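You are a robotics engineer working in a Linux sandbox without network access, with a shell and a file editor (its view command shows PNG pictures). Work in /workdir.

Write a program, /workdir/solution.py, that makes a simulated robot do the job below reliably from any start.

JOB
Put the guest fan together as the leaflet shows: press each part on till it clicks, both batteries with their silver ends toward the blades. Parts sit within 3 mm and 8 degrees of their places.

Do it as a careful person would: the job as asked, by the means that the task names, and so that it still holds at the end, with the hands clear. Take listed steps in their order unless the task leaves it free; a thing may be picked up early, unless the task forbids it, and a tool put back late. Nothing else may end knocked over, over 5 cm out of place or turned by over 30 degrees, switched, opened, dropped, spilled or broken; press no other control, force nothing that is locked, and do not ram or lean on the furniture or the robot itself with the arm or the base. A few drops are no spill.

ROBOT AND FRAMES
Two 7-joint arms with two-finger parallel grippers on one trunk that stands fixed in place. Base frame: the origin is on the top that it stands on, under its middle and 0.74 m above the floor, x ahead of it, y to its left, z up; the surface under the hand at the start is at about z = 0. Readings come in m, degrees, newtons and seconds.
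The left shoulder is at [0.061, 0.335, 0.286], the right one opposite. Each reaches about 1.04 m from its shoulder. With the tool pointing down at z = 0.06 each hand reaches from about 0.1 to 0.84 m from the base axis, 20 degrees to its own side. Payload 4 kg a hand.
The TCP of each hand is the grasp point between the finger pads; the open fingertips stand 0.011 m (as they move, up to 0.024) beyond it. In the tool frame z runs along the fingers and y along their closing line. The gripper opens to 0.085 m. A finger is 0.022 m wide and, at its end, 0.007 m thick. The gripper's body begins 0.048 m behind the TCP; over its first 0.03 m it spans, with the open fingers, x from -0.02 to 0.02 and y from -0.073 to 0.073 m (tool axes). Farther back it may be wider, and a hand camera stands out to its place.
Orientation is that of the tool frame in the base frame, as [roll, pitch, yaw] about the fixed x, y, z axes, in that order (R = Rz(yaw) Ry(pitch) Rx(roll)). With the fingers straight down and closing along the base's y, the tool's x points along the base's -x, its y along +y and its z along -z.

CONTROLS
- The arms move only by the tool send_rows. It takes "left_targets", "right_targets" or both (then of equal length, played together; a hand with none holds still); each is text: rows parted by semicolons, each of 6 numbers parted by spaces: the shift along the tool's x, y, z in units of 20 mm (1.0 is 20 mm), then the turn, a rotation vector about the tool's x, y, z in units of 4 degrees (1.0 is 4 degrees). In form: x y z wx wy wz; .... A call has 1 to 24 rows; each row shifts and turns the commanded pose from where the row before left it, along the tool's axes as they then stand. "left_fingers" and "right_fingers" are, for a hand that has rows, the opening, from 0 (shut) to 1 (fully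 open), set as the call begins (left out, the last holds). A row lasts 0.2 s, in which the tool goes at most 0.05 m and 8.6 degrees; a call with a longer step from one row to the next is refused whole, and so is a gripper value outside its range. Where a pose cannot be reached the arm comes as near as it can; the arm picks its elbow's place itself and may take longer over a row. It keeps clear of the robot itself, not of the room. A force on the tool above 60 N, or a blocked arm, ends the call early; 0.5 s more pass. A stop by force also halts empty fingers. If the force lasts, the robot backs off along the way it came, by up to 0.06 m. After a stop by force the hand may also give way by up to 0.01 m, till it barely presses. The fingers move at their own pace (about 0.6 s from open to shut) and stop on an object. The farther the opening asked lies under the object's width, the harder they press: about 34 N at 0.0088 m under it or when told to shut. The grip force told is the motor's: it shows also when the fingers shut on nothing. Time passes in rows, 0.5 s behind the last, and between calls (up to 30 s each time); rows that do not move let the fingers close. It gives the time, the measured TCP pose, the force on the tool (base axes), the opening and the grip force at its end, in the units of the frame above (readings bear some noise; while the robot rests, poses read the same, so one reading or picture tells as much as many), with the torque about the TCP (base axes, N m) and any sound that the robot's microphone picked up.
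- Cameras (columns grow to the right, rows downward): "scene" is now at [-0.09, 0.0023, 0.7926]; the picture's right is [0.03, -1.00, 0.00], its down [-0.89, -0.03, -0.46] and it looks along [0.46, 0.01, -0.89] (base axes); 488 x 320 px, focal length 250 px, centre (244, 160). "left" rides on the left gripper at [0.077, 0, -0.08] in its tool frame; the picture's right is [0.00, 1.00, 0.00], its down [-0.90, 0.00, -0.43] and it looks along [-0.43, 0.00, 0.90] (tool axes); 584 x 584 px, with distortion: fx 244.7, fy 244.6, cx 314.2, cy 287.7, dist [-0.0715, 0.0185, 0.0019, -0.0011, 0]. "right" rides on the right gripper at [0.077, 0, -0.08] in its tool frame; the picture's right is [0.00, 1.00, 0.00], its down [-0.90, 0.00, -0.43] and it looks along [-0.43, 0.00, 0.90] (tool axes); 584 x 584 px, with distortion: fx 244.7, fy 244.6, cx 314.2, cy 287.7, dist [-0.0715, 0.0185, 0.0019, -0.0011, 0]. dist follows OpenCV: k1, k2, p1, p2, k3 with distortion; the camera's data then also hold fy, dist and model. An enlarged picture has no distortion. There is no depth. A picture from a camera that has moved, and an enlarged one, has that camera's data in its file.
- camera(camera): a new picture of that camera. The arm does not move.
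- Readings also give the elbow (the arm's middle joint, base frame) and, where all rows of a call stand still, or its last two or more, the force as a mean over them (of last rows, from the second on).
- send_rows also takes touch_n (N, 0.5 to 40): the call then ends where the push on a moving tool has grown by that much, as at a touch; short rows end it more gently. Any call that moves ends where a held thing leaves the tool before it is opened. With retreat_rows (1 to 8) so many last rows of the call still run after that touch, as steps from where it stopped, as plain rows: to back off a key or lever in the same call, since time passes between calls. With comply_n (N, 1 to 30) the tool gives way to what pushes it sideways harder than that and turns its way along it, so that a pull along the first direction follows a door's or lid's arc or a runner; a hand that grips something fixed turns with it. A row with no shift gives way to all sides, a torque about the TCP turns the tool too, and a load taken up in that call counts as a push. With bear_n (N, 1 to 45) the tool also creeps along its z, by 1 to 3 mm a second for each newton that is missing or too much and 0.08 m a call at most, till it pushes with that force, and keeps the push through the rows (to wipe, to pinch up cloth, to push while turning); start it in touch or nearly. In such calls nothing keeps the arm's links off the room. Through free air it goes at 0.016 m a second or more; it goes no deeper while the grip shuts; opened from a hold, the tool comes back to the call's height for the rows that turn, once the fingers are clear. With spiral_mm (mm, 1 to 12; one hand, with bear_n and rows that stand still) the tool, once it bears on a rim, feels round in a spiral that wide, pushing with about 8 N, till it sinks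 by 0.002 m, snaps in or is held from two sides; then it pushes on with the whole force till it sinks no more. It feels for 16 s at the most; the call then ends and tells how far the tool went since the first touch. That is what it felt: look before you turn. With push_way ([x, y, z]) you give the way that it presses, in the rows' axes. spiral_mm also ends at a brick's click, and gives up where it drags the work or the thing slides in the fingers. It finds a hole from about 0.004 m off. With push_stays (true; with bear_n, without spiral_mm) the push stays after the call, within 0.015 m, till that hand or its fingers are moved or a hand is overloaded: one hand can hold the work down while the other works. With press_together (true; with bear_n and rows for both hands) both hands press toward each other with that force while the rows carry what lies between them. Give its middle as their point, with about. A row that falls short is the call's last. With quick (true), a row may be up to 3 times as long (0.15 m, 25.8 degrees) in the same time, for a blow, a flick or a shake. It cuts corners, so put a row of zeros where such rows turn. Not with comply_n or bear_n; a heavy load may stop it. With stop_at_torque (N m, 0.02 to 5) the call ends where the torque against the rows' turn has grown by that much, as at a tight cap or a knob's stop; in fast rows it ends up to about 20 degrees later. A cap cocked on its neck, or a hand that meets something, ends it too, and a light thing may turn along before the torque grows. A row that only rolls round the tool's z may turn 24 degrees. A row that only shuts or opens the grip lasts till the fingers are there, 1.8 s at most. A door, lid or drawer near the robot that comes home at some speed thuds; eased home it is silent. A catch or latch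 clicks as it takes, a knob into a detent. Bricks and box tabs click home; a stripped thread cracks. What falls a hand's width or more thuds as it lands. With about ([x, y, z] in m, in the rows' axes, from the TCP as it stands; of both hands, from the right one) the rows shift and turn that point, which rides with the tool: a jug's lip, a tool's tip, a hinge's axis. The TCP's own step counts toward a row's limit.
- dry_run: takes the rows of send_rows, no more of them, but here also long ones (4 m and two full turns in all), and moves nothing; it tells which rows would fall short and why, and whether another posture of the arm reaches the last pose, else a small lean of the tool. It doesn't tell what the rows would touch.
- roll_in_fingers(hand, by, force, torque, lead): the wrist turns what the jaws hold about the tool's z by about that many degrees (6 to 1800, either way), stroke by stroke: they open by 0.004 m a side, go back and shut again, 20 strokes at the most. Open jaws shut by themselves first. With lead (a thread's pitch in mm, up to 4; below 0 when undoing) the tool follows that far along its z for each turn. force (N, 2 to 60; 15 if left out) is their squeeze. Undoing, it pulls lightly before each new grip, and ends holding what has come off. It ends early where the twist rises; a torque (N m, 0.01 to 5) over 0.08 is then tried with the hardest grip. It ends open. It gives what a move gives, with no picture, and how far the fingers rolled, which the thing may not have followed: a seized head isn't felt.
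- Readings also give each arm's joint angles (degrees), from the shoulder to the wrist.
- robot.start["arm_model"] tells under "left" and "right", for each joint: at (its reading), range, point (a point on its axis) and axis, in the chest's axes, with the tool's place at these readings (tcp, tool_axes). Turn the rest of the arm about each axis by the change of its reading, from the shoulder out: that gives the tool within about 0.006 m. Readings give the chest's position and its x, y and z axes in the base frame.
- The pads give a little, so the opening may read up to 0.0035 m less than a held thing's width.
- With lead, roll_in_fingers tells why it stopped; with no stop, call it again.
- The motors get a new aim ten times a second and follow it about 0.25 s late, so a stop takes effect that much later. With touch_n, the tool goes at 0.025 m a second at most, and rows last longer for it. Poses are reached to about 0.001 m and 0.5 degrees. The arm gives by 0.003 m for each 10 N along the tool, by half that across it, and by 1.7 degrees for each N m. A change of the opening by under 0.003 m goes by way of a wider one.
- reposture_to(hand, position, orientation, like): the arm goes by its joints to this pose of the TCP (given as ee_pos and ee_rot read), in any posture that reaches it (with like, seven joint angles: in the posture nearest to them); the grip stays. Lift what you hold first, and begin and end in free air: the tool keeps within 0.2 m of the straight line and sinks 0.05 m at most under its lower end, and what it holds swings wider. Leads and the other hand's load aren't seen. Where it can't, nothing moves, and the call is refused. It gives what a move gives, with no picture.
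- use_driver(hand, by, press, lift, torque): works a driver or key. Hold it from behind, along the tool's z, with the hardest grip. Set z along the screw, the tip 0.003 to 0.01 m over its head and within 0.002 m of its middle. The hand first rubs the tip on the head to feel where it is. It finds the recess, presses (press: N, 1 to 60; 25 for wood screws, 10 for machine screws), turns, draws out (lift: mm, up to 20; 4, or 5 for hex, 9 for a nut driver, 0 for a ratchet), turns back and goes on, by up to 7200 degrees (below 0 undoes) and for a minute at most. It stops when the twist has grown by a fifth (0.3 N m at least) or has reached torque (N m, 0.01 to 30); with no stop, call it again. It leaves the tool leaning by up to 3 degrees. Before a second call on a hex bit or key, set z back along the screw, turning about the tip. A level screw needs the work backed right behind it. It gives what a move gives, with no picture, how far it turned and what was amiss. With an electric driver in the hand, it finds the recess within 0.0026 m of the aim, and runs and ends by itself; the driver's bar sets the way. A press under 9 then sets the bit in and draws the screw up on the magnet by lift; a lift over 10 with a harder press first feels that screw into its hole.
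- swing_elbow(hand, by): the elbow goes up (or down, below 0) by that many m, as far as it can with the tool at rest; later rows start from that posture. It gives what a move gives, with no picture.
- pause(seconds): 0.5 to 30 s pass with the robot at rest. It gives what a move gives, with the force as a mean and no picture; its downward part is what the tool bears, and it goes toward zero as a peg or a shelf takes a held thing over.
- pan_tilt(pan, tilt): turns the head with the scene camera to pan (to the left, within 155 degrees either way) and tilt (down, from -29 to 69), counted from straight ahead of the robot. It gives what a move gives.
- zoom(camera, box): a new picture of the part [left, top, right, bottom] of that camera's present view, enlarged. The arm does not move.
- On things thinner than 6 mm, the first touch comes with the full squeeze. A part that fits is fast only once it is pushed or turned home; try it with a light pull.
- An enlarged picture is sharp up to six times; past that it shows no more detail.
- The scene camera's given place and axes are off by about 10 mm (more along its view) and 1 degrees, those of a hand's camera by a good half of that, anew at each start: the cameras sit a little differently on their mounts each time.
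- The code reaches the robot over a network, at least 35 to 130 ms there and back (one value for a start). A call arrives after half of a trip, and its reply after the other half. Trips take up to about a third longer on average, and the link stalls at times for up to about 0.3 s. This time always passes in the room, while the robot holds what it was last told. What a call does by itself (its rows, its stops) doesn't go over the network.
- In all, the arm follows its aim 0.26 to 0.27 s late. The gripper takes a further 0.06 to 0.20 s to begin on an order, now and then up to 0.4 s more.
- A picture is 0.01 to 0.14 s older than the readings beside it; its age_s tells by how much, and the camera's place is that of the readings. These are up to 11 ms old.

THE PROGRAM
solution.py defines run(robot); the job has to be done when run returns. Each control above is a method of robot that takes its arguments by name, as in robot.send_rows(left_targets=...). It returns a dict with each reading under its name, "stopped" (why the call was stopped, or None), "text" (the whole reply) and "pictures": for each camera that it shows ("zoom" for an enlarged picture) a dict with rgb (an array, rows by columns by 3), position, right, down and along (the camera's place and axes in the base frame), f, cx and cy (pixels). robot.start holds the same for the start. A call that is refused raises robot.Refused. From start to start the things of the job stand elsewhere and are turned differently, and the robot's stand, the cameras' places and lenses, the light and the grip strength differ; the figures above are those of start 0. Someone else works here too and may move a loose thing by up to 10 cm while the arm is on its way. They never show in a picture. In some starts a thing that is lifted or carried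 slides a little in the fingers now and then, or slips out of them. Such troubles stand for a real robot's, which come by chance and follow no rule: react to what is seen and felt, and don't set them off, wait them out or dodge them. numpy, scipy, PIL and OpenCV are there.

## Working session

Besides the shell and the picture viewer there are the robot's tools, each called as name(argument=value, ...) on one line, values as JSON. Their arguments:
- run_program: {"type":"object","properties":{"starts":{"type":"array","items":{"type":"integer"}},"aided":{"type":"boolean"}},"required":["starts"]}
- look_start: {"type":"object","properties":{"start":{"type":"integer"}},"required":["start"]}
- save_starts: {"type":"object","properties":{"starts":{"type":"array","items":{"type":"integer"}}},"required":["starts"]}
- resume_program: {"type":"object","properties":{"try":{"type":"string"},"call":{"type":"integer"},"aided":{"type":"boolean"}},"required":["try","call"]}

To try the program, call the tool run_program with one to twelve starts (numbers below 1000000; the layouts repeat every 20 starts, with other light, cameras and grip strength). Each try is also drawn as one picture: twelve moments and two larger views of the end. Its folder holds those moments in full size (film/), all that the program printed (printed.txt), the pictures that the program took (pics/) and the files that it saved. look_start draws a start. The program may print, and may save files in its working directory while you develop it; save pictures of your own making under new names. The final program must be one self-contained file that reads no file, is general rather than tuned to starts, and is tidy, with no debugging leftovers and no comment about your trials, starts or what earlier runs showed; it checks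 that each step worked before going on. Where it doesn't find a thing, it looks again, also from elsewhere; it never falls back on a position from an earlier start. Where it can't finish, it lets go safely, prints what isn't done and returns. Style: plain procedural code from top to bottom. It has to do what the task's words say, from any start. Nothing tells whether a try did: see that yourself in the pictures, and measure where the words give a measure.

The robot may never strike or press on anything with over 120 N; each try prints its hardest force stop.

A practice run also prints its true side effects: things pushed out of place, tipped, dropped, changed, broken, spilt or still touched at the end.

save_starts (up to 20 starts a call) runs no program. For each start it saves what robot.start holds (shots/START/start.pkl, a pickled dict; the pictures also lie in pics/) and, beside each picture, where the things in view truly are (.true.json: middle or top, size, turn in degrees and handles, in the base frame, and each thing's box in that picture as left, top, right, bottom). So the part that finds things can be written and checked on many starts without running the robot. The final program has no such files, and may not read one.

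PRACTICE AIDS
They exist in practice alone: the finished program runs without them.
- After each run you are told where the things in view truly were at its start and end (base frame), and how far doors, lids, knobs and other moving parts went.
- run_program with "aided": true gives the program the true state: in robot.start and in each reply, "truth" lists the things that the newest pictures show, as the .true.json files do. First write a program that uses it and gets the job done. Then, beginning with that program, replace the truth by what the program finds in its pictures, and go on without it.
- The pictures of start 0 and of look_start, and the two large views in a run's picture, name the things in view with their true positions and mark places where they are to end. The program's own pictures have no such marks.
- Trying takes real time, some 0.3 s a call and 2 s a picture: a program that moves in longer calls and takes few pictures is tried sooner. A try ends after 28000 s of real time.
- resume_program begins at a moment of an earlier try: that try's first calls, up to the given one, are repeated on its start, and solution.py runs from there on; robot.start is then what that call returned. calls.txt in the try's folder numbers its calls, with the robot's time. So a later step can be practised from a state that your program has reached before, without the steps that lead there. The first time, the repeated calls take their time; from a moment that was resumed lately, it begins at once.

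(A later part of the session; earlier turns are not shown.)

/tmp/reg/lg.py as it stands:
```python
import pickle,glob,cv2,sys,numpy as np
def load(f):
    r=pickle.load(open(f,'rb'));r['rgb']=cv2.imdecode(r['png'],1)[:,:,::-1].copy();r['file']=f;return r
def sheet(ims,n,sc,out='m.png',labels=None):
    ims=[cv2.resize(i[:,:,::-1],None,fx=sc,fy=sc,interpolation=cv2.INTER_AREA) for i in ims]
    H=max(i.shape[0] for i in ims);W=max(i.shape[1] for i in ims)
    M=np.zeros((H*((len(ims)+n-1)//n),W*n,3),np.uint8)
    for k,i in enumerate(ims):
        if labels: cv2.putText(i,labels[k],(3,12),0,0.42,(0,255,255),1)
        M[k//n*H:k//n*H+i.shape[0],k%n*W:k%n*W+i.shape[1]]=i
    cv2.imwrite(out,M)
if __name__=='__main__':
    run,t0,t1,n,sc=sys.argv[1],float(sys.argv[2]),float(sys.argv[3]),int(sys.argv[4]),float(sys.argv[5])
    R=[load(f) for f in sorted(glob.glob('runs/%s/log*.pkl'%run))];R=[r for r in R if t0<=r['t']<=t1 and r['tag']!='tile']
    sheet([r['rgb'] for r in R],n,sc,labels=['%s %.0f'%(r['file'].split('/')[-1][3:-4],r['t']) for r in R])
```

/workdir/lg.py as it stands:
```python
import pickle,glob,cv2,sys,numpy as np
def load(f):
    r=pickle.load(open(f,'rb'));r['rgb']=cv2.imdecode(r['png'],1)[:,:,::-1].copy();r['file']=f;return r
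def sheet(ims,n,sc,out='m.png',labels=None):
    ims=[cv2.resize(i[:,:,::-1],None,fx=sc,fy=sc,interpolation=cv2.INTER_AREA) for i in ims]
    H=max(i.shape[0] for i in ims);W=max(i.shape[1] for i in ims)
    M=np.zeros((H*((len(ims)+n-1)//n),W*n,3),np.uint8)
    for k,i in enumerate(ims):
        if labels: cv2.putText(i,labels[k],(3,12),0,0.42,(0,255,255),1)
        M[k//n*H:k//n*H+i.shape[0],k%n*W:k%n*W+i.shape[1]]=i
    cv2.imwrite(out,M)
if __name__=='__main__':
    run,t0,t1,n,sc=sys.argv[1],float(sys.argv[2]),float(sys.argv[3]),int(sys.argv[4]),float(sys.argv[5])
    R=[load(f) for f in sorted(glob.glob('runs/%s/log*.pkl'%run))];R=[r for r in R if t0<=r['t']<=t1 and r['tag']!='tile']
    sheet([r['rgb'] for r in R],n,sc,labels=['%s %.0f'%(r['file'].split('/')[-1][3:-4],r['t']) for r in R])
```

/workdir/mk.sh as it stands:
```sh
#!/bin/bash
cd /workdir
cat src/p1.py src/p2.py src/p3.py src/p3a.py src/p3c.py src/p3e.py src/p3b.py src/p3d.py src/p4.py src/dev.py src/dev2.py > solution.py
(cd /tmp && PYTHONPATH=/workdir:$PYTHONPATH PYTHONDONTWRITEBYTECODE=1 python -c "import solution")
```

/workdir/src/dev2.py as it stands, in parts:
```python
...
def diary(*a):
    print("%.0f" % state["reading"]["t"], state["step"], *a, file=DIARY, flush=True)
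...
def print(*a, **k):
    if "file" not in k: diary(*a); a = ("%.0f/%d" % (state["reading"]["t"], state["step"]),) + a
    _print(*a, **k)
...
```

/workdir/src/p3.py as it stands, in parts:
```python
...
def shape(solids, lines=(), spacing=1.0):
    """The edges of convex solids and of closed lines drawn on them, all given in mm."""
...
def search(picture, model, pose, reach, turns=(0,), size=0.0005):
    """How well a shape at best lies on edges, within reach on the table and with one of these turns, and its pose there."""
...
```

run_program(starts=[221,222,223,224,225,226,227,228,229,230])

```text
start 221: the program ran to its end; ended at 573 s after 420 calls; force stops 0; side effects: none; picture: runs/061_start221/film.png
truly, at the start (base frame, m): fan body middle [0.326, 0.059, 0.013], turned -2.0 degrees; fan motor middle [0.209, -0.11, 0.015], turned -151.0 degrees; five-blade rotor middle [0.284, 0.239, 0.016], turned 116.0 degrees; rotor cap middle [0.254, -0.045, 0.006], turned 21.0 degrees; fan guard middle [0.396, 0.313, 0.021], turned -75.0 degrees; blue battery middle [0.314, -0.156, 0.007], turned -122.0 degrees; blue battery middle [0.341, -0.332, 0.012], turned -8.0 degrees; battery cover middle [0.427, -0.345, 0.014], turned 109.0 degrees; switch cap middle [0.198, -0.211, 0.006], turned 142.0 degrees; guest fan leaflet middle [0.645, -0.131, 0.133], turned -87.0 degrees; fan head tray middle [0.336, 0.286, 0.006], turned -75.0 degrees; fan handle tray middle [0.371, -0.325, 0.006], turned -90.0 degrees
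truly, at the end (base frame, m): fan body middle [0.313, 0.06, 0.013], turned -1.0 degrees; five-blade rotor middle [0.239, 0.064, 0.032], turned 117.0 degrees; fan guard middle [0.24, 0.061, 0.037], turned -122.0 degrees; battery cover middle [0.375, 0.058, 0.021], turned 179.0 degrees
The fan is put together.

start 222: the program ran to its end; ended at 837 s after 578 calls; force stops 0; side effects: none; picture: runs/061_start222/film.png
truly, at the start (base frame, m): fan body middle [0.246, -0.062, 0.013], turned -18.0 degrees; fan motor middle [0.196, 0.06, 0.015], turned 146.0 degrees; five-blade rotor middle [0.218, 0.323, 0.016], turned -105.0 degrees; rotor cap middle [0.455, 0.269, 0.006], turned 112.0 degrees; fan guard middle [0.342, 0.296, 0.021], turned -90.0 degrees; blue battery middle [0.217, -0.292, 0.012], turned -152.0 degrees; blue battery middle [0.213, -0.336, 0.012], turned 7.0 degrees; battery cover middle [0.368, -0.227, 0.014], turned 39.0 degrees; switch cap middle [0.307, -0.301, 0.011], turned 65.0 degrees; guest fan leaflet middle [0.602, -0.03, 0.133], turned -93.0 degrees; fan handle tray middle [0.312, -0.286, 0.006], turned -89.0 degrees; fan head tray middle [0.277, 0.286, 0.006], turned -90.0 degrees
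truly, at the end (base frame, m): fan body middle [0.246, -0.063, 0.013], turned -17.0 degrees; fan motor middle [0.176, -0.041, 0.019], turned 144.0 degrees; five-blade rotor middle [0.174, -0.04, 0.032], turned 153.0 degrees; rotor cap middle [0.176, -0.041, 0.044], turned 4.0 degrees; fan guard middle [0.176, -0.041, 0.037], turned 27.0 degrees; battery cover middle [0.305, -0.081, 0.021], turned 163.0 degrees; switch cap middle [0.238, -0.06, 0.018], turned 170.0 degrees
Trying again: the rotor cap does not click
The fan is put together.

start 223: the program ran to its end; ended at 831 s after 574 calls; force stops 0; side effects: none; picture: runs/061_start223/film.png
truly, at the start (base frame, m): fan body middle [0.401, -0.129, 0.013], turned -114.0 degrees; fan motor middle [0.17, 0.012, 0.015], turned 4.0 degrees; five-blade rotor middle [0.266, 0.195, 0.016], turned 100.0 degrees; rotor cap middle [0.275, -0.031, 0.006], turned 95.0 degrees; fan guard middle [0.397, 0.252, 0.021], turned -160.0 degrees; blue battery middle [0.315, -0.509, 0.012], turned -19.0 degrees; blue battery middle [0.15, -0.186, 0.007], turned 11.0 degrees; battery cover middle [0.199, -0.336, 0.009], turned -92.0 degrees; switch cap middle [0.271, -0.198, 0.006], turned -141.0 degrees; guest fan leaflet middle [0.654, -0.138, 0.133], turned -90.0 degrees; fan head tray middle [0.347, 0.194, 0.006], turned -80.0 degrees; fan handle tray middle [0.371, -0.425, 0.006], turned -90.0 degrees
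truly, at the end (base frame, m): fan body middle [0.402, -0.125, 0.013], turned -113.0 degrees; fan motor middle [0.431, -0.058, 0.019], turned 57.0 degrees; five-blade rotor middle [0.428, -0.057, 0.032], turned 154.0 degrees; rotor cap middle [0.431, -0.058, 0.044], turned 163.0 degrees; fan guard middle [0.431, -0.058, 0.037], turned -107.0 degrees; blue battery middle [0.389, -0.156, 0.019], turned -114.0 degrees; battery cover middle [0.378, -0.182, 0.021], turned -113.0 degrees; switch cap middle [0.406, -0.117, 0.018], turned -134.0 degrees
Trying again: the battery is no longer where it was
The fan is put together.

start 224: the program ran to its end; ended at 578 s after 414 calls; force stops 0; side effects: none; picture: runs/061_start224/film.png
truly, at the start (base frame, m): fan body middle [0.44, -0.006, 0.013], turned -102.0 degrees; fan motor middle [0.261, 0.164, 0.02], turned -45.0 degrees; five-blade rotor middle [0.295, 0.308, 0.016], turned -84.0 degrees; rotor cap middle [0.184, -0.016, 0.006], turned -57.0 degrees; fan guard middle [0.451, 0.232, 0.021], turned -103.0 degrees; blue battery middle [0.196, -0.076, 0.007], turned -95.0 degrees; blue battery middle [0.351, -0.374, 0.012], turned 33.0 degrees; battery cover middle [0.323, -0.268, 0.014], turned 178.0 degrees; switch cap middle [0.334, -0.22, 0.011], turned -51.0 degrees; fan head tray middle [0.366, 0.278, 0.006], turned -84.0 degrees; guest fan leaflet middle [0.653, -0.045, 0.133], turned -89.0 degrees; fan handle tray middle [0.347, -0.328, 0.006], turned -87.0 degrees
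truly, at the end (base frame, m): fan body middle [0.446, -0.004, 0.013], turned -103.0 degrees; fan motor middle [0.462, 0.067, 0.019], turned -27.0 degrees; five-blade rotor middle [0.464, 0.065, 0.032], turned -37.0 degrees; rotor cap middle [0.462, 0.067, 0.044], turned 21.0 degrees; fan guard middle [0.462, 0.067, 0.037], turned -40.0 degrees; blue battery middle [0.438, -0.036, 0.02], turned -103.0 degrees; battery cover middle [0.432, -0.064, 0.021], turned -103.0 degrees; switch cap middle [0.448, 0.004, 0.018], turned -58.0 degrees
The fan is put together.

start 225: the program ran to its end; ended at 719 s after 477 calls; force stops 0; side effects: none; picture: runs/061_start225/film.png
truly, at the start (base frame, m): fan body middle [0.196, 0.05, 0.013], turned -90.0 degrees; fan motor middle [0.2, 0.393, 0.02], turned 119.0 degrees; five-blade rotor middle [0.38, 0.182, 0.011], turned -151.0 degrees; rotor cap middle [0.147, 0.352, 0.006], turned -138.0 degrees; fan guard middle [0.303, 0.395, 0.021], turned -163.0 degrees; blue battery middle [0.416, 0.018, 0.007], turned 47.0 degrees; blue battery middle [0.348, -0.138, 0.012], turned 50.0 degrees; battery cover middle [0.419, -0.215, 0.014], turned 76.0 degrees; switch cap middle [0.294, -0.3, 0.011], turned -71.0 degrees; fan handle tray middle [0.312, -0.226, 0.006], turned -91.0 degrees; guest fan leaflet middle [0.597, 0.061, 0.133], turned -93.0 degrees; fan head tray middle [0.321, 0.345, 0.006], turned -90.0 degrees
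truly, at the end (base frame, m): fan body middle [0.195, 0.046, 0.013], turned -91.0 degrees; fan motor middle [0.196, 0.119, 0.019], turned 134.0 degrees; five-blade rotor middle [0.193, 0.12, 0.032], turned 146.0 degrees; rotor cap middle [0.196, 0.119, 0.044], turned -32.0 degrees; fan guard middle [0.196, 0.119, 0.037], turned 107.0 degrees; blue battery middle [0.194, 0.013, 0.02], turned -91.0 degrees; blue battery middle [0.194, -0.044, 0.02], turned -90.0 degrees; battery cover middle [0.194, -0.016, 0.021], turned 90.0 degrees
Trying again: the right hand does not get over the rotor cap
The fan is put together.

start 226: the program ran to its end; ended at 700 s after 525 calls; force stops 0; side effects: none; picture: runs/061_start226/film.png
truly, at the start (base frame, m): fan body middle [0.377, -0.026, 0.013], turned 89.0 degrees; fan motor middle [0.185, -0.027, 0.015], turned 124.0 degrees; five-blade rotor middle [0.274, 0.251, 0.016], turned 145.0 degrees; rotor cap middle [0.513, 0.005, 0.006], turned -174.0 degrees; fan guard middle [0.422, 0.287, 0.021], turned -89.0 degrees; blue battery middle [0.486, -0.081, 0.007], turned -46.0 degrees; blue battery middle [0.297, -0.073, 0.007], turned -90.0 degrees; battery cover middle [0.455, -0.289, 0.014], turned -85.0 degrees; switch cap middle [0.202, -0.24, 0.006], turned -44.0 degrees; fan head tray middle [0.357, 0.275, 0.006], turned -89.0 degrees; guest fan leaflet middle [0.648, -0.096, 0.133], turned -90.0 degrees; fan handle tray middle [0.376, -0.333, 0.006], turned -91.0 degrees
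truly, at the end (base frame, m): fan body middle [0.377, -0.028, 0.013], turned 90.0 degrees; fan motor middle [0.378, -0.1, 0.019], turned 95.0 degrees; five-blade rotor middle [0.376, -0.098, 0.032], turned 115.0 degrees; rotor cap middle [0.378, -0.1, 0.044], turned -98.0 degrees; fan guard middle [0.378, -0.1, 0.037], turned -104.0 degrees; blue battery middle [0.377, 0.006, 0.02], turned 90.0 degrees; blue battery middle [0.377, 0.063, 0.02], turned 90.0 degrees; battery cover middle [0.377, 0.034, 0.021], turned -90.0 degrees
Trying again: the rotor cap has slid in the fingers
The fan is put together.

start 227: the program ran to its end; ended at 623 s after 415 calls; force stops 0; side effects: none; picture: runs/061_start227/film.png
truly, at the start (base frame, m): fan body middle [0.304, -0.048, 0.013], turned -91.0 degrees; fan motor middle [0.112, -0.003, 0.015], turned 71.0 degrees; five-blade rotor middle [0.204, 0.325, 0.016], turned -90.0 degrees; rotor cap middle [0.232, 0.126, 0.006], turned -21.0 degrees; fan guard middle [0.346, 0.236, 0.021], turned -144.0 degrees; blue battery middle [0.403, -0.094, 0.007], turned -47.0 degrees; blue battery middle [0.29, -0.254, 0.012], turned 85.0 degrees; battery cover middle [0.375, -0.377, 0.014], turned -31.0 degrees; switch cap middle [0.148, -0.142, 0.006], turned -173.0 degrees; guest fan leaflet middle [0.542, 0.056, 0.133], turned -91.0 degrees; fan head tray middle [0.272, 0.289, 0.006], turned -90.0 degrees; fan handle tray middle [0.32, -0.322, 0.006], turned -94.0 degrees
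truly, at the end (base frame, m): fan body middle [0.301, -0.044, 0.013], turned -90.0 degrees; fan motor middle [0.301, 0.028, 0.019], turned 160.0 degrees; five-blade rotor middle [0.303, 0.03, 0.032], turned 36.0 degrees; rotor cap middle [0.301, 0.028, 0.044], turned 54.0 degrees; fan guard middle [0.301, 0.028, 0.037], turned -53.0 degrees; blue battery middle [0.3, -0.078, 0.02], turned -90.0 degrees; battery cover middle [0.3, -0.106, 0.021], turned 90.0 degrees; switch cap middle [0.301, -0.036, 0.018], turned -161.0 degrees
The fan is put together.

start 228: the program ran to its end; ended at 633 s after 444 calls; force stops 0; side effects: none; picture: runs/061_start228/film.png
truly, at the start (base frame, m): fan body middle [0.347, -0.019, 0.013], turned -84.0 degrees; fan motor middle [0.45, -0.014, 0.015], turned -168.0 degrees; five-blade rotor middle [0.244, 0.331, 0.016], turned -23.0 degrees; rotor cap middle [0.165, -0.136, 0.006], turned -135.0 degrees; fan guard middle [0.377, 0.287, 0.021], turned -179.0 degrees; blue battery middle [0.329, -0.252, 0.012], turned 179.0 degrees; blue battery middle [0.24, -0.12, 0.007], turned -122.0 degrees; battery cover middle [0.456, -0.339, 0.014], turned 105.0 degrees; switch cap middle [0.407, -0.345, 0.011], turned 125.0 degrees; fan head tray middle [0.33, 0.289, 0.006], turned -95.0 degrees; guest fan leaflet middle [0.644, 0.022, 0.133], turned -85.0 degrees; fan handle tray middle [0.34, -0.33, 0.006], turned -77.0 degrees
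truly, at the end (base frame, m): fan body middle [0.348, -0.021, 0.013], turned -84.0 degrees; fan motor middle [0.34, 0.051, 0.019], turned -42.0 degrees; five-blade rotor middle [0.343, 0.052, 0.032], turned 13.0 degrees; fan guard middle [0.34, 0.051, 0.037], turned 141.0 degrees; battery cover middle [0.354, -0.083, 0.021], turned -84.0 degrees
Trying again: the rotor cap has slid in the fingers
The fan is put together.

start 229: the program ran to its end; ended at 683 s after 489 calls; force stops 0; side effects: none; picture: runs/061_start229/film.png
truly, at the start (base frame, m): fan body middle [0.388, 0.141, 0.013], turned -87.0 degrees; fan motor middle [0.246, 0.193, 0.015], turned 83.0 degrees; five-blade rotor middle [0.279, 0.433, 0.016], turned -25.0 degrees; rotor cap middle [0.298, 0.259, 0.006], turned 172.0 degrees; fan guard middle [0.413, 0.417, 0.021], turned -92.0 degrees; blue battery middle [0.253, 0.077, 0.007], turned 144.0 degrees; blue battery middle [0.28, -0.301, 0.012], turned 161.0 degrees; battery cover middle [0.232, -0.17, 0.014], turned -91.0 degrees; switch cap middle [0.362, -0.146, 0.011], turned 111.0 degrees; fan head tray middle [0.348, 0.409, 0.006], turned -92.0 degrees; guest fan leaflet middle [0.634, 0.129, 0.133], turned -88.0 degrees; fan handle tray middle [0.34, -0.186, 0.006], turned -75.0 degrees
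truly, at the end (base frame, m): fan body middle [0.389, 0.141, 0.013], turned -88.0 degrees; five-blade rotor middle [0.386, 0.21, 0.032], turned -98.0 degrees; rotor cap middle [0.386, 0.213, 0.044], turned -169.0 degrees; fan guard middle [0.386, 0.213, 0.037], turned -133.0 degrees; battery cover middle [0.392, 0.079, 0.021], turned -88.0 degrees; switch cap middle [0.389, 0.149, 0.018], turned 144.0 degrees
Trying again: the motor is no longer where it was
The fan is put together.

start 230: the program ran to its end; ended at 655 s after 443 calls; force stops 0; side effects: none; picture: runs/061_start230/film.png
truly, at the start (base frame, m): fan body middle [0.293, 0.057, 0.013], turned -165.0 degrees; fan motor middle [0.476, 0.21, 0.015], turned -89.0 degrees; five-blade rotor middle [0.291, 0.393, 0.016], turned 117.0 degrees; rotor cap middle [0.328, 0.228, 0.006], turned -154.0 degrees; fan guard middle [0.424, 0.405, 0.021], turned -86.0 degrees; blue battery middle [0.247, -0.078, 0.007], turned -6.0 degrees; blue battery middle [0.47, -0.141, 0.012], turned -1.0 degrees; battery cover middle [0.424, -0.257, 0.014], turned 1.0 degrees; switch cap middle [0.387, -0.331, 0.011], turned 157.0 degrees; fan head tray middle [0.36, 0.39, 0.006], turned -86.0 degrees; fan handle tray middle [0.371, -0.225, 0.006], turned -90.0 degrees; guest fan leaflet middle [0.668, 0.07, 0.133], turned -89.0 degrees
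truly, at the end (base frame, m): fan body middle [0.285, 0.058, 0.013], turned -164.0 degrees; fan motor middle [0.355, 0.077, 0.019], turned -75.0 degrees; five-blade rotor middle [0.357, 0.08, 0.032], turned 58.0 degrees; rotor cap middle [0.355, 0.077, 0.044], turned 162.0 degrees; fan guard middle [0.355, 0.077, 0.037], turned -11.0 degrees; battery cover middle [0.226, 0.041, 0.021], turned 16.0 degrees; switch cap middle [0.294, 0.06, 0.018], turned -121.0 degrees
The fan is put together.
```

```bash
cd /workdir && cp solution.py final_v2.py && cat endv.py batv.py && python endv.py 061 && cp m.png m2.png && python batv.py 061; cat runs/061_start222/printed.txt runs/061_start225/printed.txt
```

```text
import sys,glob,cv2,json,numpy as np,re
from lg import sheet
ims=[];lab=[]
for d in sorted(glob.glob('runs/%s_*'%sys.argv[1])):
    im=cv2.imread(sorted(glob.glob(d+'/film/*.png'))[-1])[:,:,::-1]
    h,w=im.shape[:2]
    ims.append(np.clip(cv2.resize(im[int(h*.38):int(h*.72),int(w*.33):int(w*.67)],(380,250),interpolation=cv2.INTER_CUBIC)*1.3,0,255).astype(np.uint8));lab.append(d[14:])
print(im.shape)
sheet(ims,4,1,labels=lab)
import sys,glob,cv2,json,numpy as np,re
from lg import sheet
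ims=[];lab=[]
for d in sorted(glob.glob('runs/%s_*'%sys.argv[1])):
    for f in sorted(glob.glob(d+'/pics/*_zoom.png'),key=lambda f:-int(f.split('/')[-1].split('_')[0])):
        j=json.load(open(f[:-3]+'json'))
        if j['position'][2]>0.45: continue
        im=cv2.imread(f)[:,:,::-1];h=cv2.cvtColor(np.ascontiguousarray(im),cv2.COLOR_RGB2HSV)
        m=((h[...,0]>100)&(h[...,0]<125)&(h[...,1]>120)&(h[...,2]>35)).astype(np.uint8)
        n,l,st,c=cv2.connectedComponentsWithStats(cv2.morphologyEx(m,cv2.MORPH_CLOSE,np.ones((5,5))))
        big=[i for i in range(1,n) if st[i,4]>500]
        if len(big)==2 and min(st[big,4])>0.4*max(st[big,4]):
            s=300/max(im.shape[:2]);ims.append(np.clip(cv2.resize(im,None,fx=s,fy=s,interpolation=cv2.INTER_AREA)*1.3,0,255).astype(np.uint8));lab.append(d[14:]+' '+f.split('/')[-1][:3]);break
sheet(ims,int(sys.argv[2]) if len(sys.argv)>2 else 5,1,labels=lab)
(400, 640, 3)
Trying again: the rotor cap does not click
The fan is put together.
Trying again: the right hand does not get over the rotor cap
The fan is put together.
```

View /workdir/m2.png

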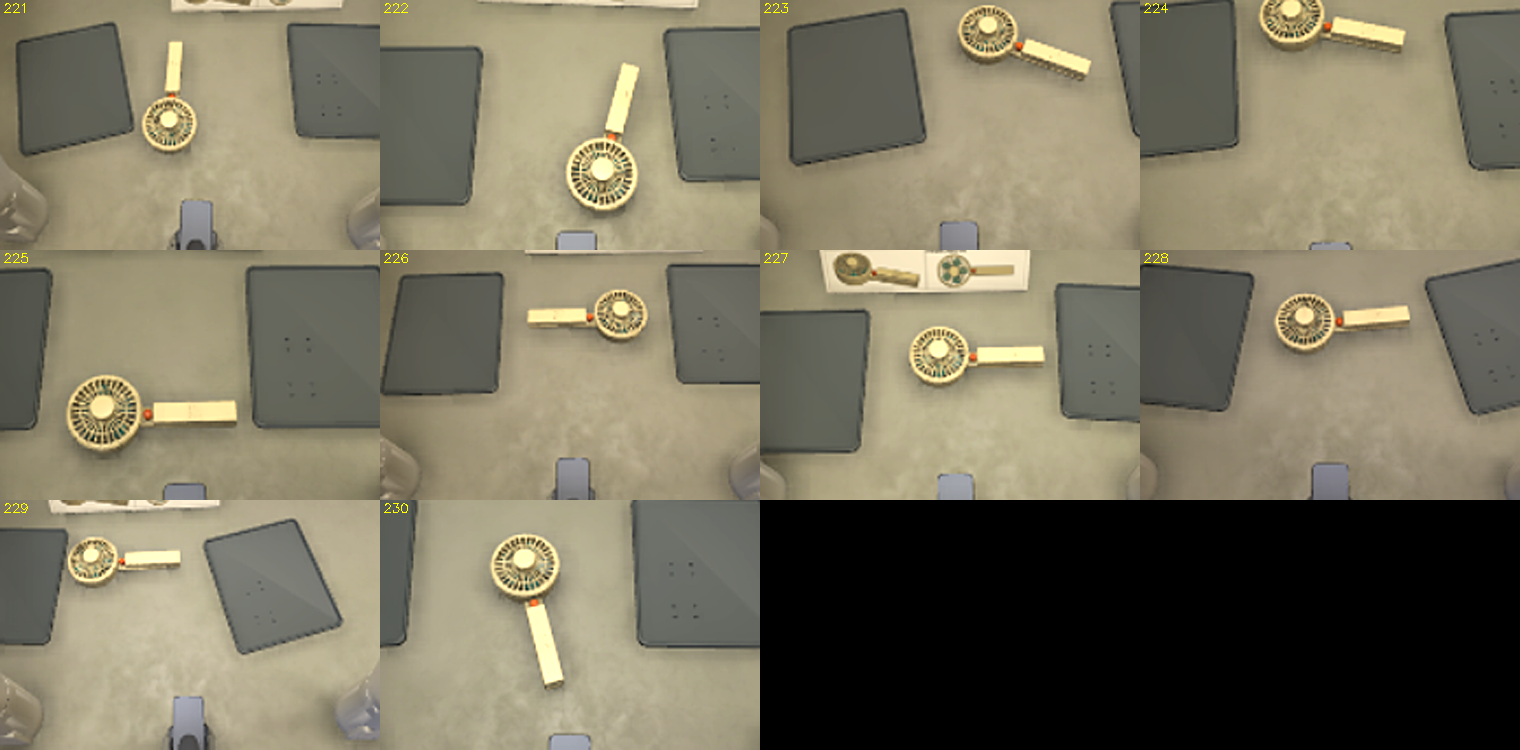

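View /workdir/m.png

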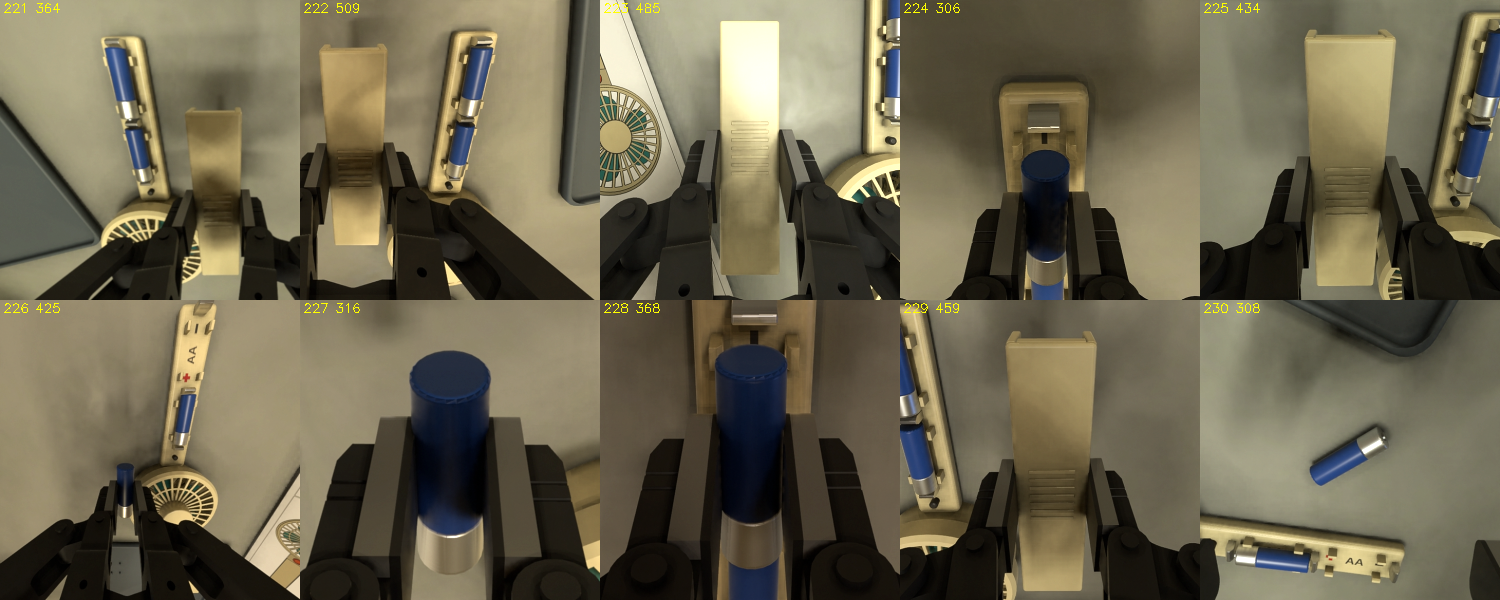

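```bash
cd /workdir && cat > batv2.py <<'EOF'
import sys,glob,cv2,json,numpy as np,re
from lg import sheet
# last pictures before the cover goes on in which blue batteries show
ims=[];lab=[]
for d in sorted(glob.glob('runs/%s_*'%sys.argv[1])):
    if len(sys.argv)>2 and d[-3:] not in sys.argv[2:]: continue
    got=0
    for f in sorted(glob.glob(d+'/pics/*.png'),key=lambda f:-int(f.split('/')[-1].split('_')[0])):
        if not f.endswith('_zoom.png'): continue
        im=cv2.imread(f)[:,:,::-1];h=cv2.cvtColor(np.ascontiguousarray(im),cv2.COLOR_RGB2HSV)
        m=((h[...,0]>100)&(h[...,0]<125)&(h[...,1]>120)&(h[...,2]>35)).astype(np.uint8)
        if m.sum()>700:
            s=300/max(im.shape[:2]);ims.append(np.clip(cv2.resize(im,None,fx=s,fy=s,interpolation=cv2.INTER_AREA)*1.3,0,255).astype(np.uint8));lab.append(d[14:]+' '+f.split('/')[-1][:3]);got+=1
            if got==3:break
sheet(ims,6,1,labels=lab)
EOF
python batv2.py 061 224 226 227 228 230; cp m.png m2.png; ls runs/061_start222/pics/*.png | xargs -n1 basename | tr '\n' ' '; grep -n "" runs/061_start222/calls.txt | sed -n 200,204p
```

```text
000_left.png 000_right.png 000_scene.png 008_scene.png 009_zoom.png 010_zoom.png 011_zoom.png 012_zoom.png 013_zoom.png 014_zoom.png 015_zoom.png 016_zoom.png 017_zoom.png 018_zoom.png 019_zoom.png 020_zoom.png 024_zoom.png 027_zoom.png 029_zoom.png 033_zoom.png 035_zoom.png 037_zoom.png 040_zoom.png 045_zoom.png 055_zoom.png 058_zoom.png 060_zoom.png 066_zoom.png 068_zoom.png 071_zoom.png 074_zoom.png 077_zoom.png 080_zoom.png 083_zoom.png 090_zoom.png 094_zoom.png 095_zoom.png 099_zoom.png 100_zoom.png 128_zoom.png 130_zoom.png 136_zoom.png 140_zoom.png 141_zoom.png 146_zoom.png 147_zoom.png 173_zoom.png 175_zoom.png 182_zoom.png 185_zoom.png 186_zoom.png 191_zoom.png 192_zoom.png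 241_scene.png 242_zoom.png 243_zoom.png 244_zoom.png 245_zoom.png 246_zoom.png 247_zoom.png 248_zoom.png 249_zoom.png 250_zoom.png 251_zoom.png 252_zoom.png 253_zoom.png 256_zoom.png 260_zoom.png 262_zoom.png 264_zoom.png 268_zoom.png 271_zoom.png 273_zoom.png 276_zoom.png 278_zoom.png 280_zoom.png 284_zoom.png 286_zoom.png 288_zoom.png 297_zoom.png 301_zoom.png 311_zoom.png 313_zoom.png 315_zoom.png 319_zoom.png 321_zoom.png 327_zoom.png 330_zoom.png 331_zoom.png 335_zoom.png 336_zoom.png 369_zoom.png 371_zoom.png 378_zoom.png 384_zoom.png 385_zoom.png 389_zoom.png 390_zoom.png 411_zoom.png 413_zoom.png 422_zoom.png 430_zoom.png 431_zoom.png 436_zoom.png 437_zoom.png 460_zoom.png 462_zoom.png 467_zoom.png 470_zoom.png 471_zoom.png 475_zoom.png 476_zoom.png 498_zoom.png 501_zoom.png 505_zoom.png 509_zoom.png 510_zoom.png 514_zoom.png 515_zoom.png 538_zoom.png 550_zoom.png 552_zoom.png 559_zoom.png 563_zoom.png 564_zoom.png 568_zoom.png 569_zoom.png 585_zoom.png 594_zoom.png 597_zoom.png 200:200 272.3 s send_rows
201:201 273.9 s send_rows
202:202 275.5 s send_rows
203:203 276.3 s send_rows
204:204 278.5 s send_rows
```

View /workdir/m2.png

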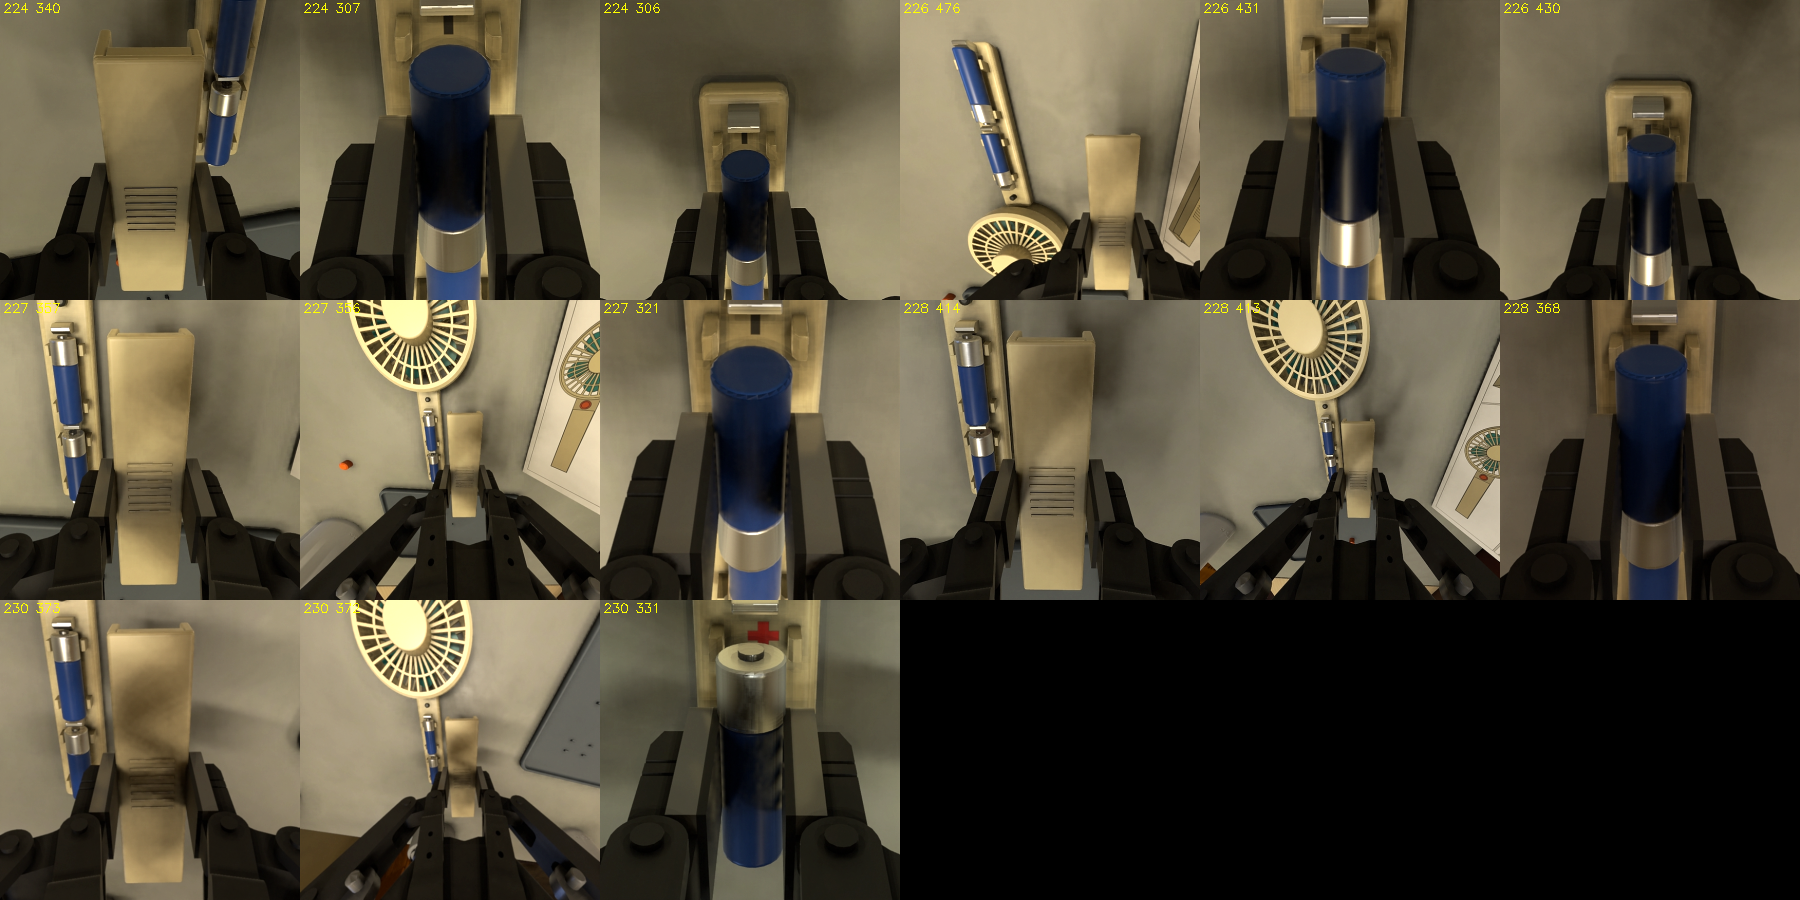

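```bash
cd /workdir && python - <<'EOF'
import cv2,numpy as np
from lg import sheet
ims=[];lab=[]
for n in (175,182,185,186,191,192,253,256,260,262,264,268,271,273,276,278,280,284,286,288,297,301,311,313,315,319,321,327,330,331,335,336):
    im=cv2.imread('runs/061_start222/pics/%03d_zoom.png'%n)[:,:,::-1]
    s=230/max(im.shape[:2]);ims.append(np.clip(cv2.resize(im,None,fx=s,fy=s,interpolation=cv2.INTER_AREA)*1.3,0,255).astype(np.uint8));lab.append(str(n))
sheet(ims,8,1,labels=lab)
EOF
sed -n 192,240p runs/061_start222/calls.txt | tr '\n' ';'
```

```text
192 257.8 s send_rows;193 259.6 s send_rows;194 261.4 s send_rows;195 263.2 s send_rows;196 265.0 s send_rows;197 266.8 s send_rows;198 268.6 s send_rows;199 270.5 s send_rows;200 272.3 s send_rows;201 273.9 s send_rows;202 275.5 s send_rows;203 276.3 s send_rows;204 278.5 s send_rows;205 280.9 s send_rows;206 284.9 s reposture_to;207 286.0 s pan_tilt;208 286.1 s camera;209 286.2 s zoom;210 286.2 s zoom;211 286.3 s zoom;212 286.4 s zoom;213 286.5 s zoom;214 286.6 s zoom;215 286.7 s zoom;216 286.8 s zoom;217 286.9 s zoom;218 287.0 s zoom;219 287.1 s zoom;220 287.1 s zoom;221 292.8 s send_rows;222 297.0 s send_rows;223 297.1 s zoom;224 299.6 s send_rows;225 301.5 s send_rows;226 301.6 s zoom;227 304.2 s send_rows;228 304.3 s zoom;229 306.9 s send_rows;230 307.0 s zoom;231 312.8 s send_rows;232 315.2 s send_rows;233 316.9 s send_rows;234 316.9 s zoom;235 319.6 s send_rows;236 319.6 s zoom;237 322.3 s send_rows;238 322.4 s zoom;239 328.1 s send_rows;240 330.5 s send_rows;
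```

View /workdir/m.png

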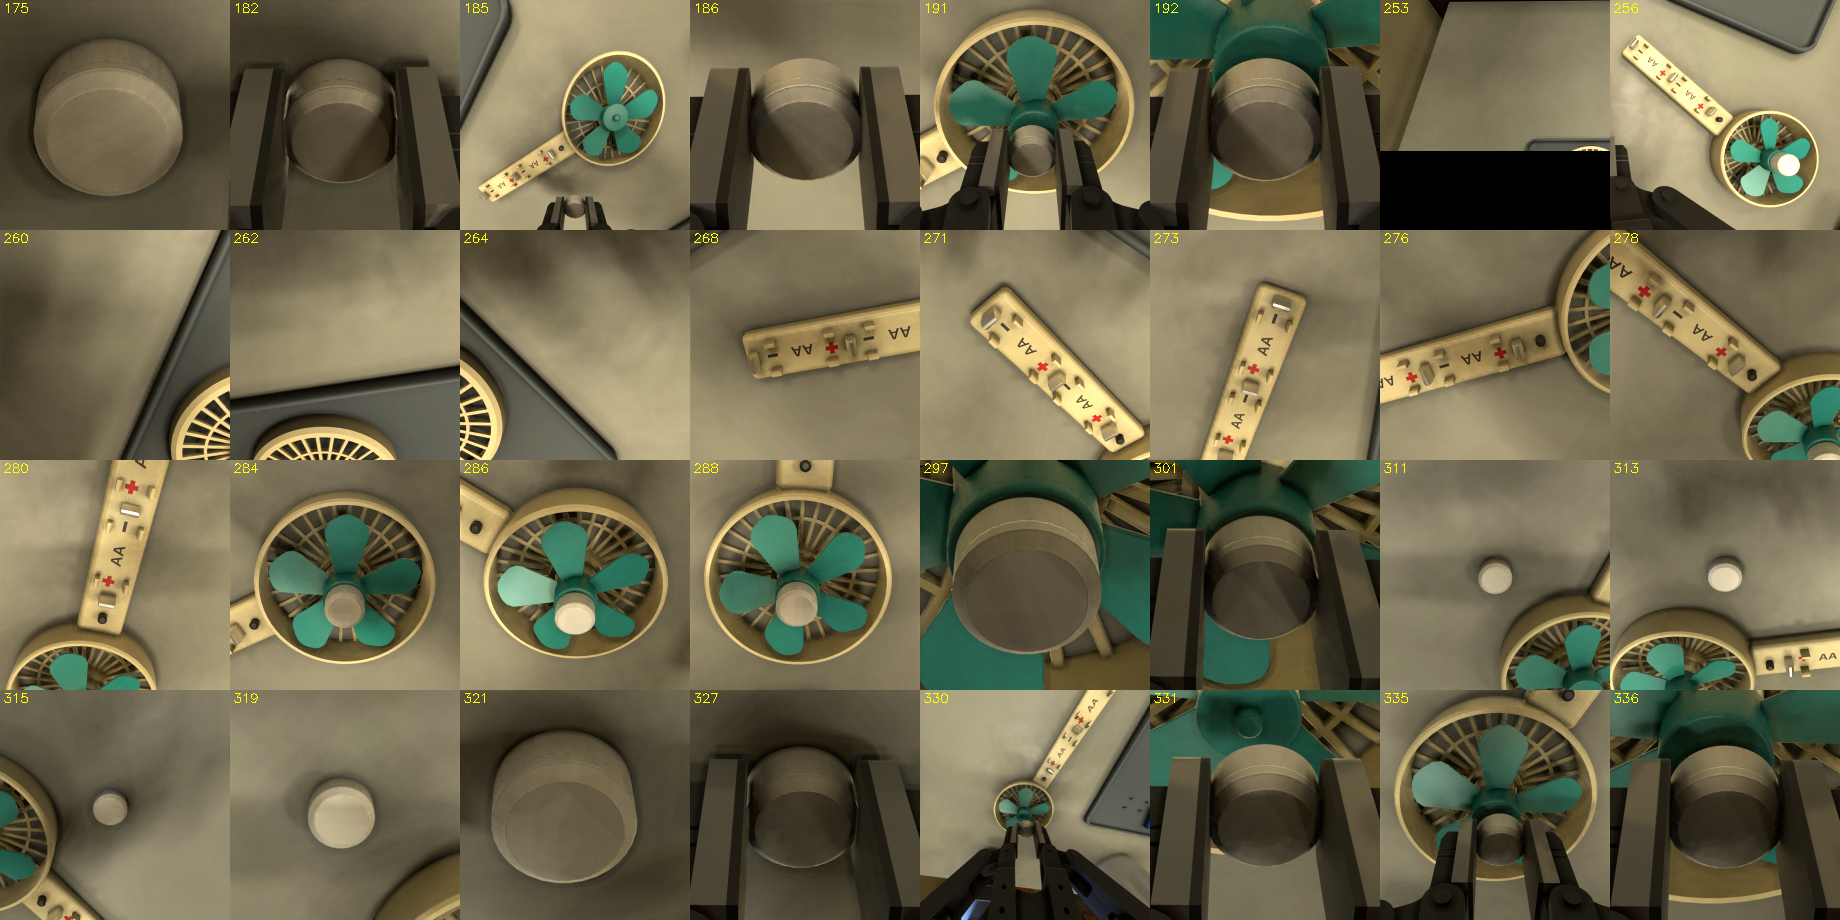

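```bash
cd /workdir && cp -r src src_v7 && ./mk.sh && cat > rs.py <<'EOF'
import sys,glob,re
for d in sorted(glob.glob('runs/%s_*'%sys.argv[1])):
    L=open(d+'/diary.txt').read().splitlines()
    out=[]
    for l in L:
        w=l.split()
        if len(w)>2 and w[2]=='pressed':
            tr=w[5:]
            F=[[float(x) for x in re.sub(r'\*','',t).split(':')[1].split(',')] for t in tr]
            mx=max(f[2] for f in F); side=max((f[0]**2+f[1]**2)**.5 for f in F)
            if w[1] in '27' or w[3]=='False' or mx>8: out.append('%s%s:%d/%.0f'%(w[1],'' if w[3]=='True' else 'X',mx,side))
        elif 'heard' in l and 'heard: snap send_rows' not in l: out.append('['+l[:60]+']')
        elif re.search('Trying|Not |While|unsettled|ELBOW|TEXT',l): out.append('{'+l[:110]+'}')
    print(d[9:],L[-1].split()[0],sum('heard: snap' in l for l in L),' '.join(out))
EOF
```

```text
(no output)
```

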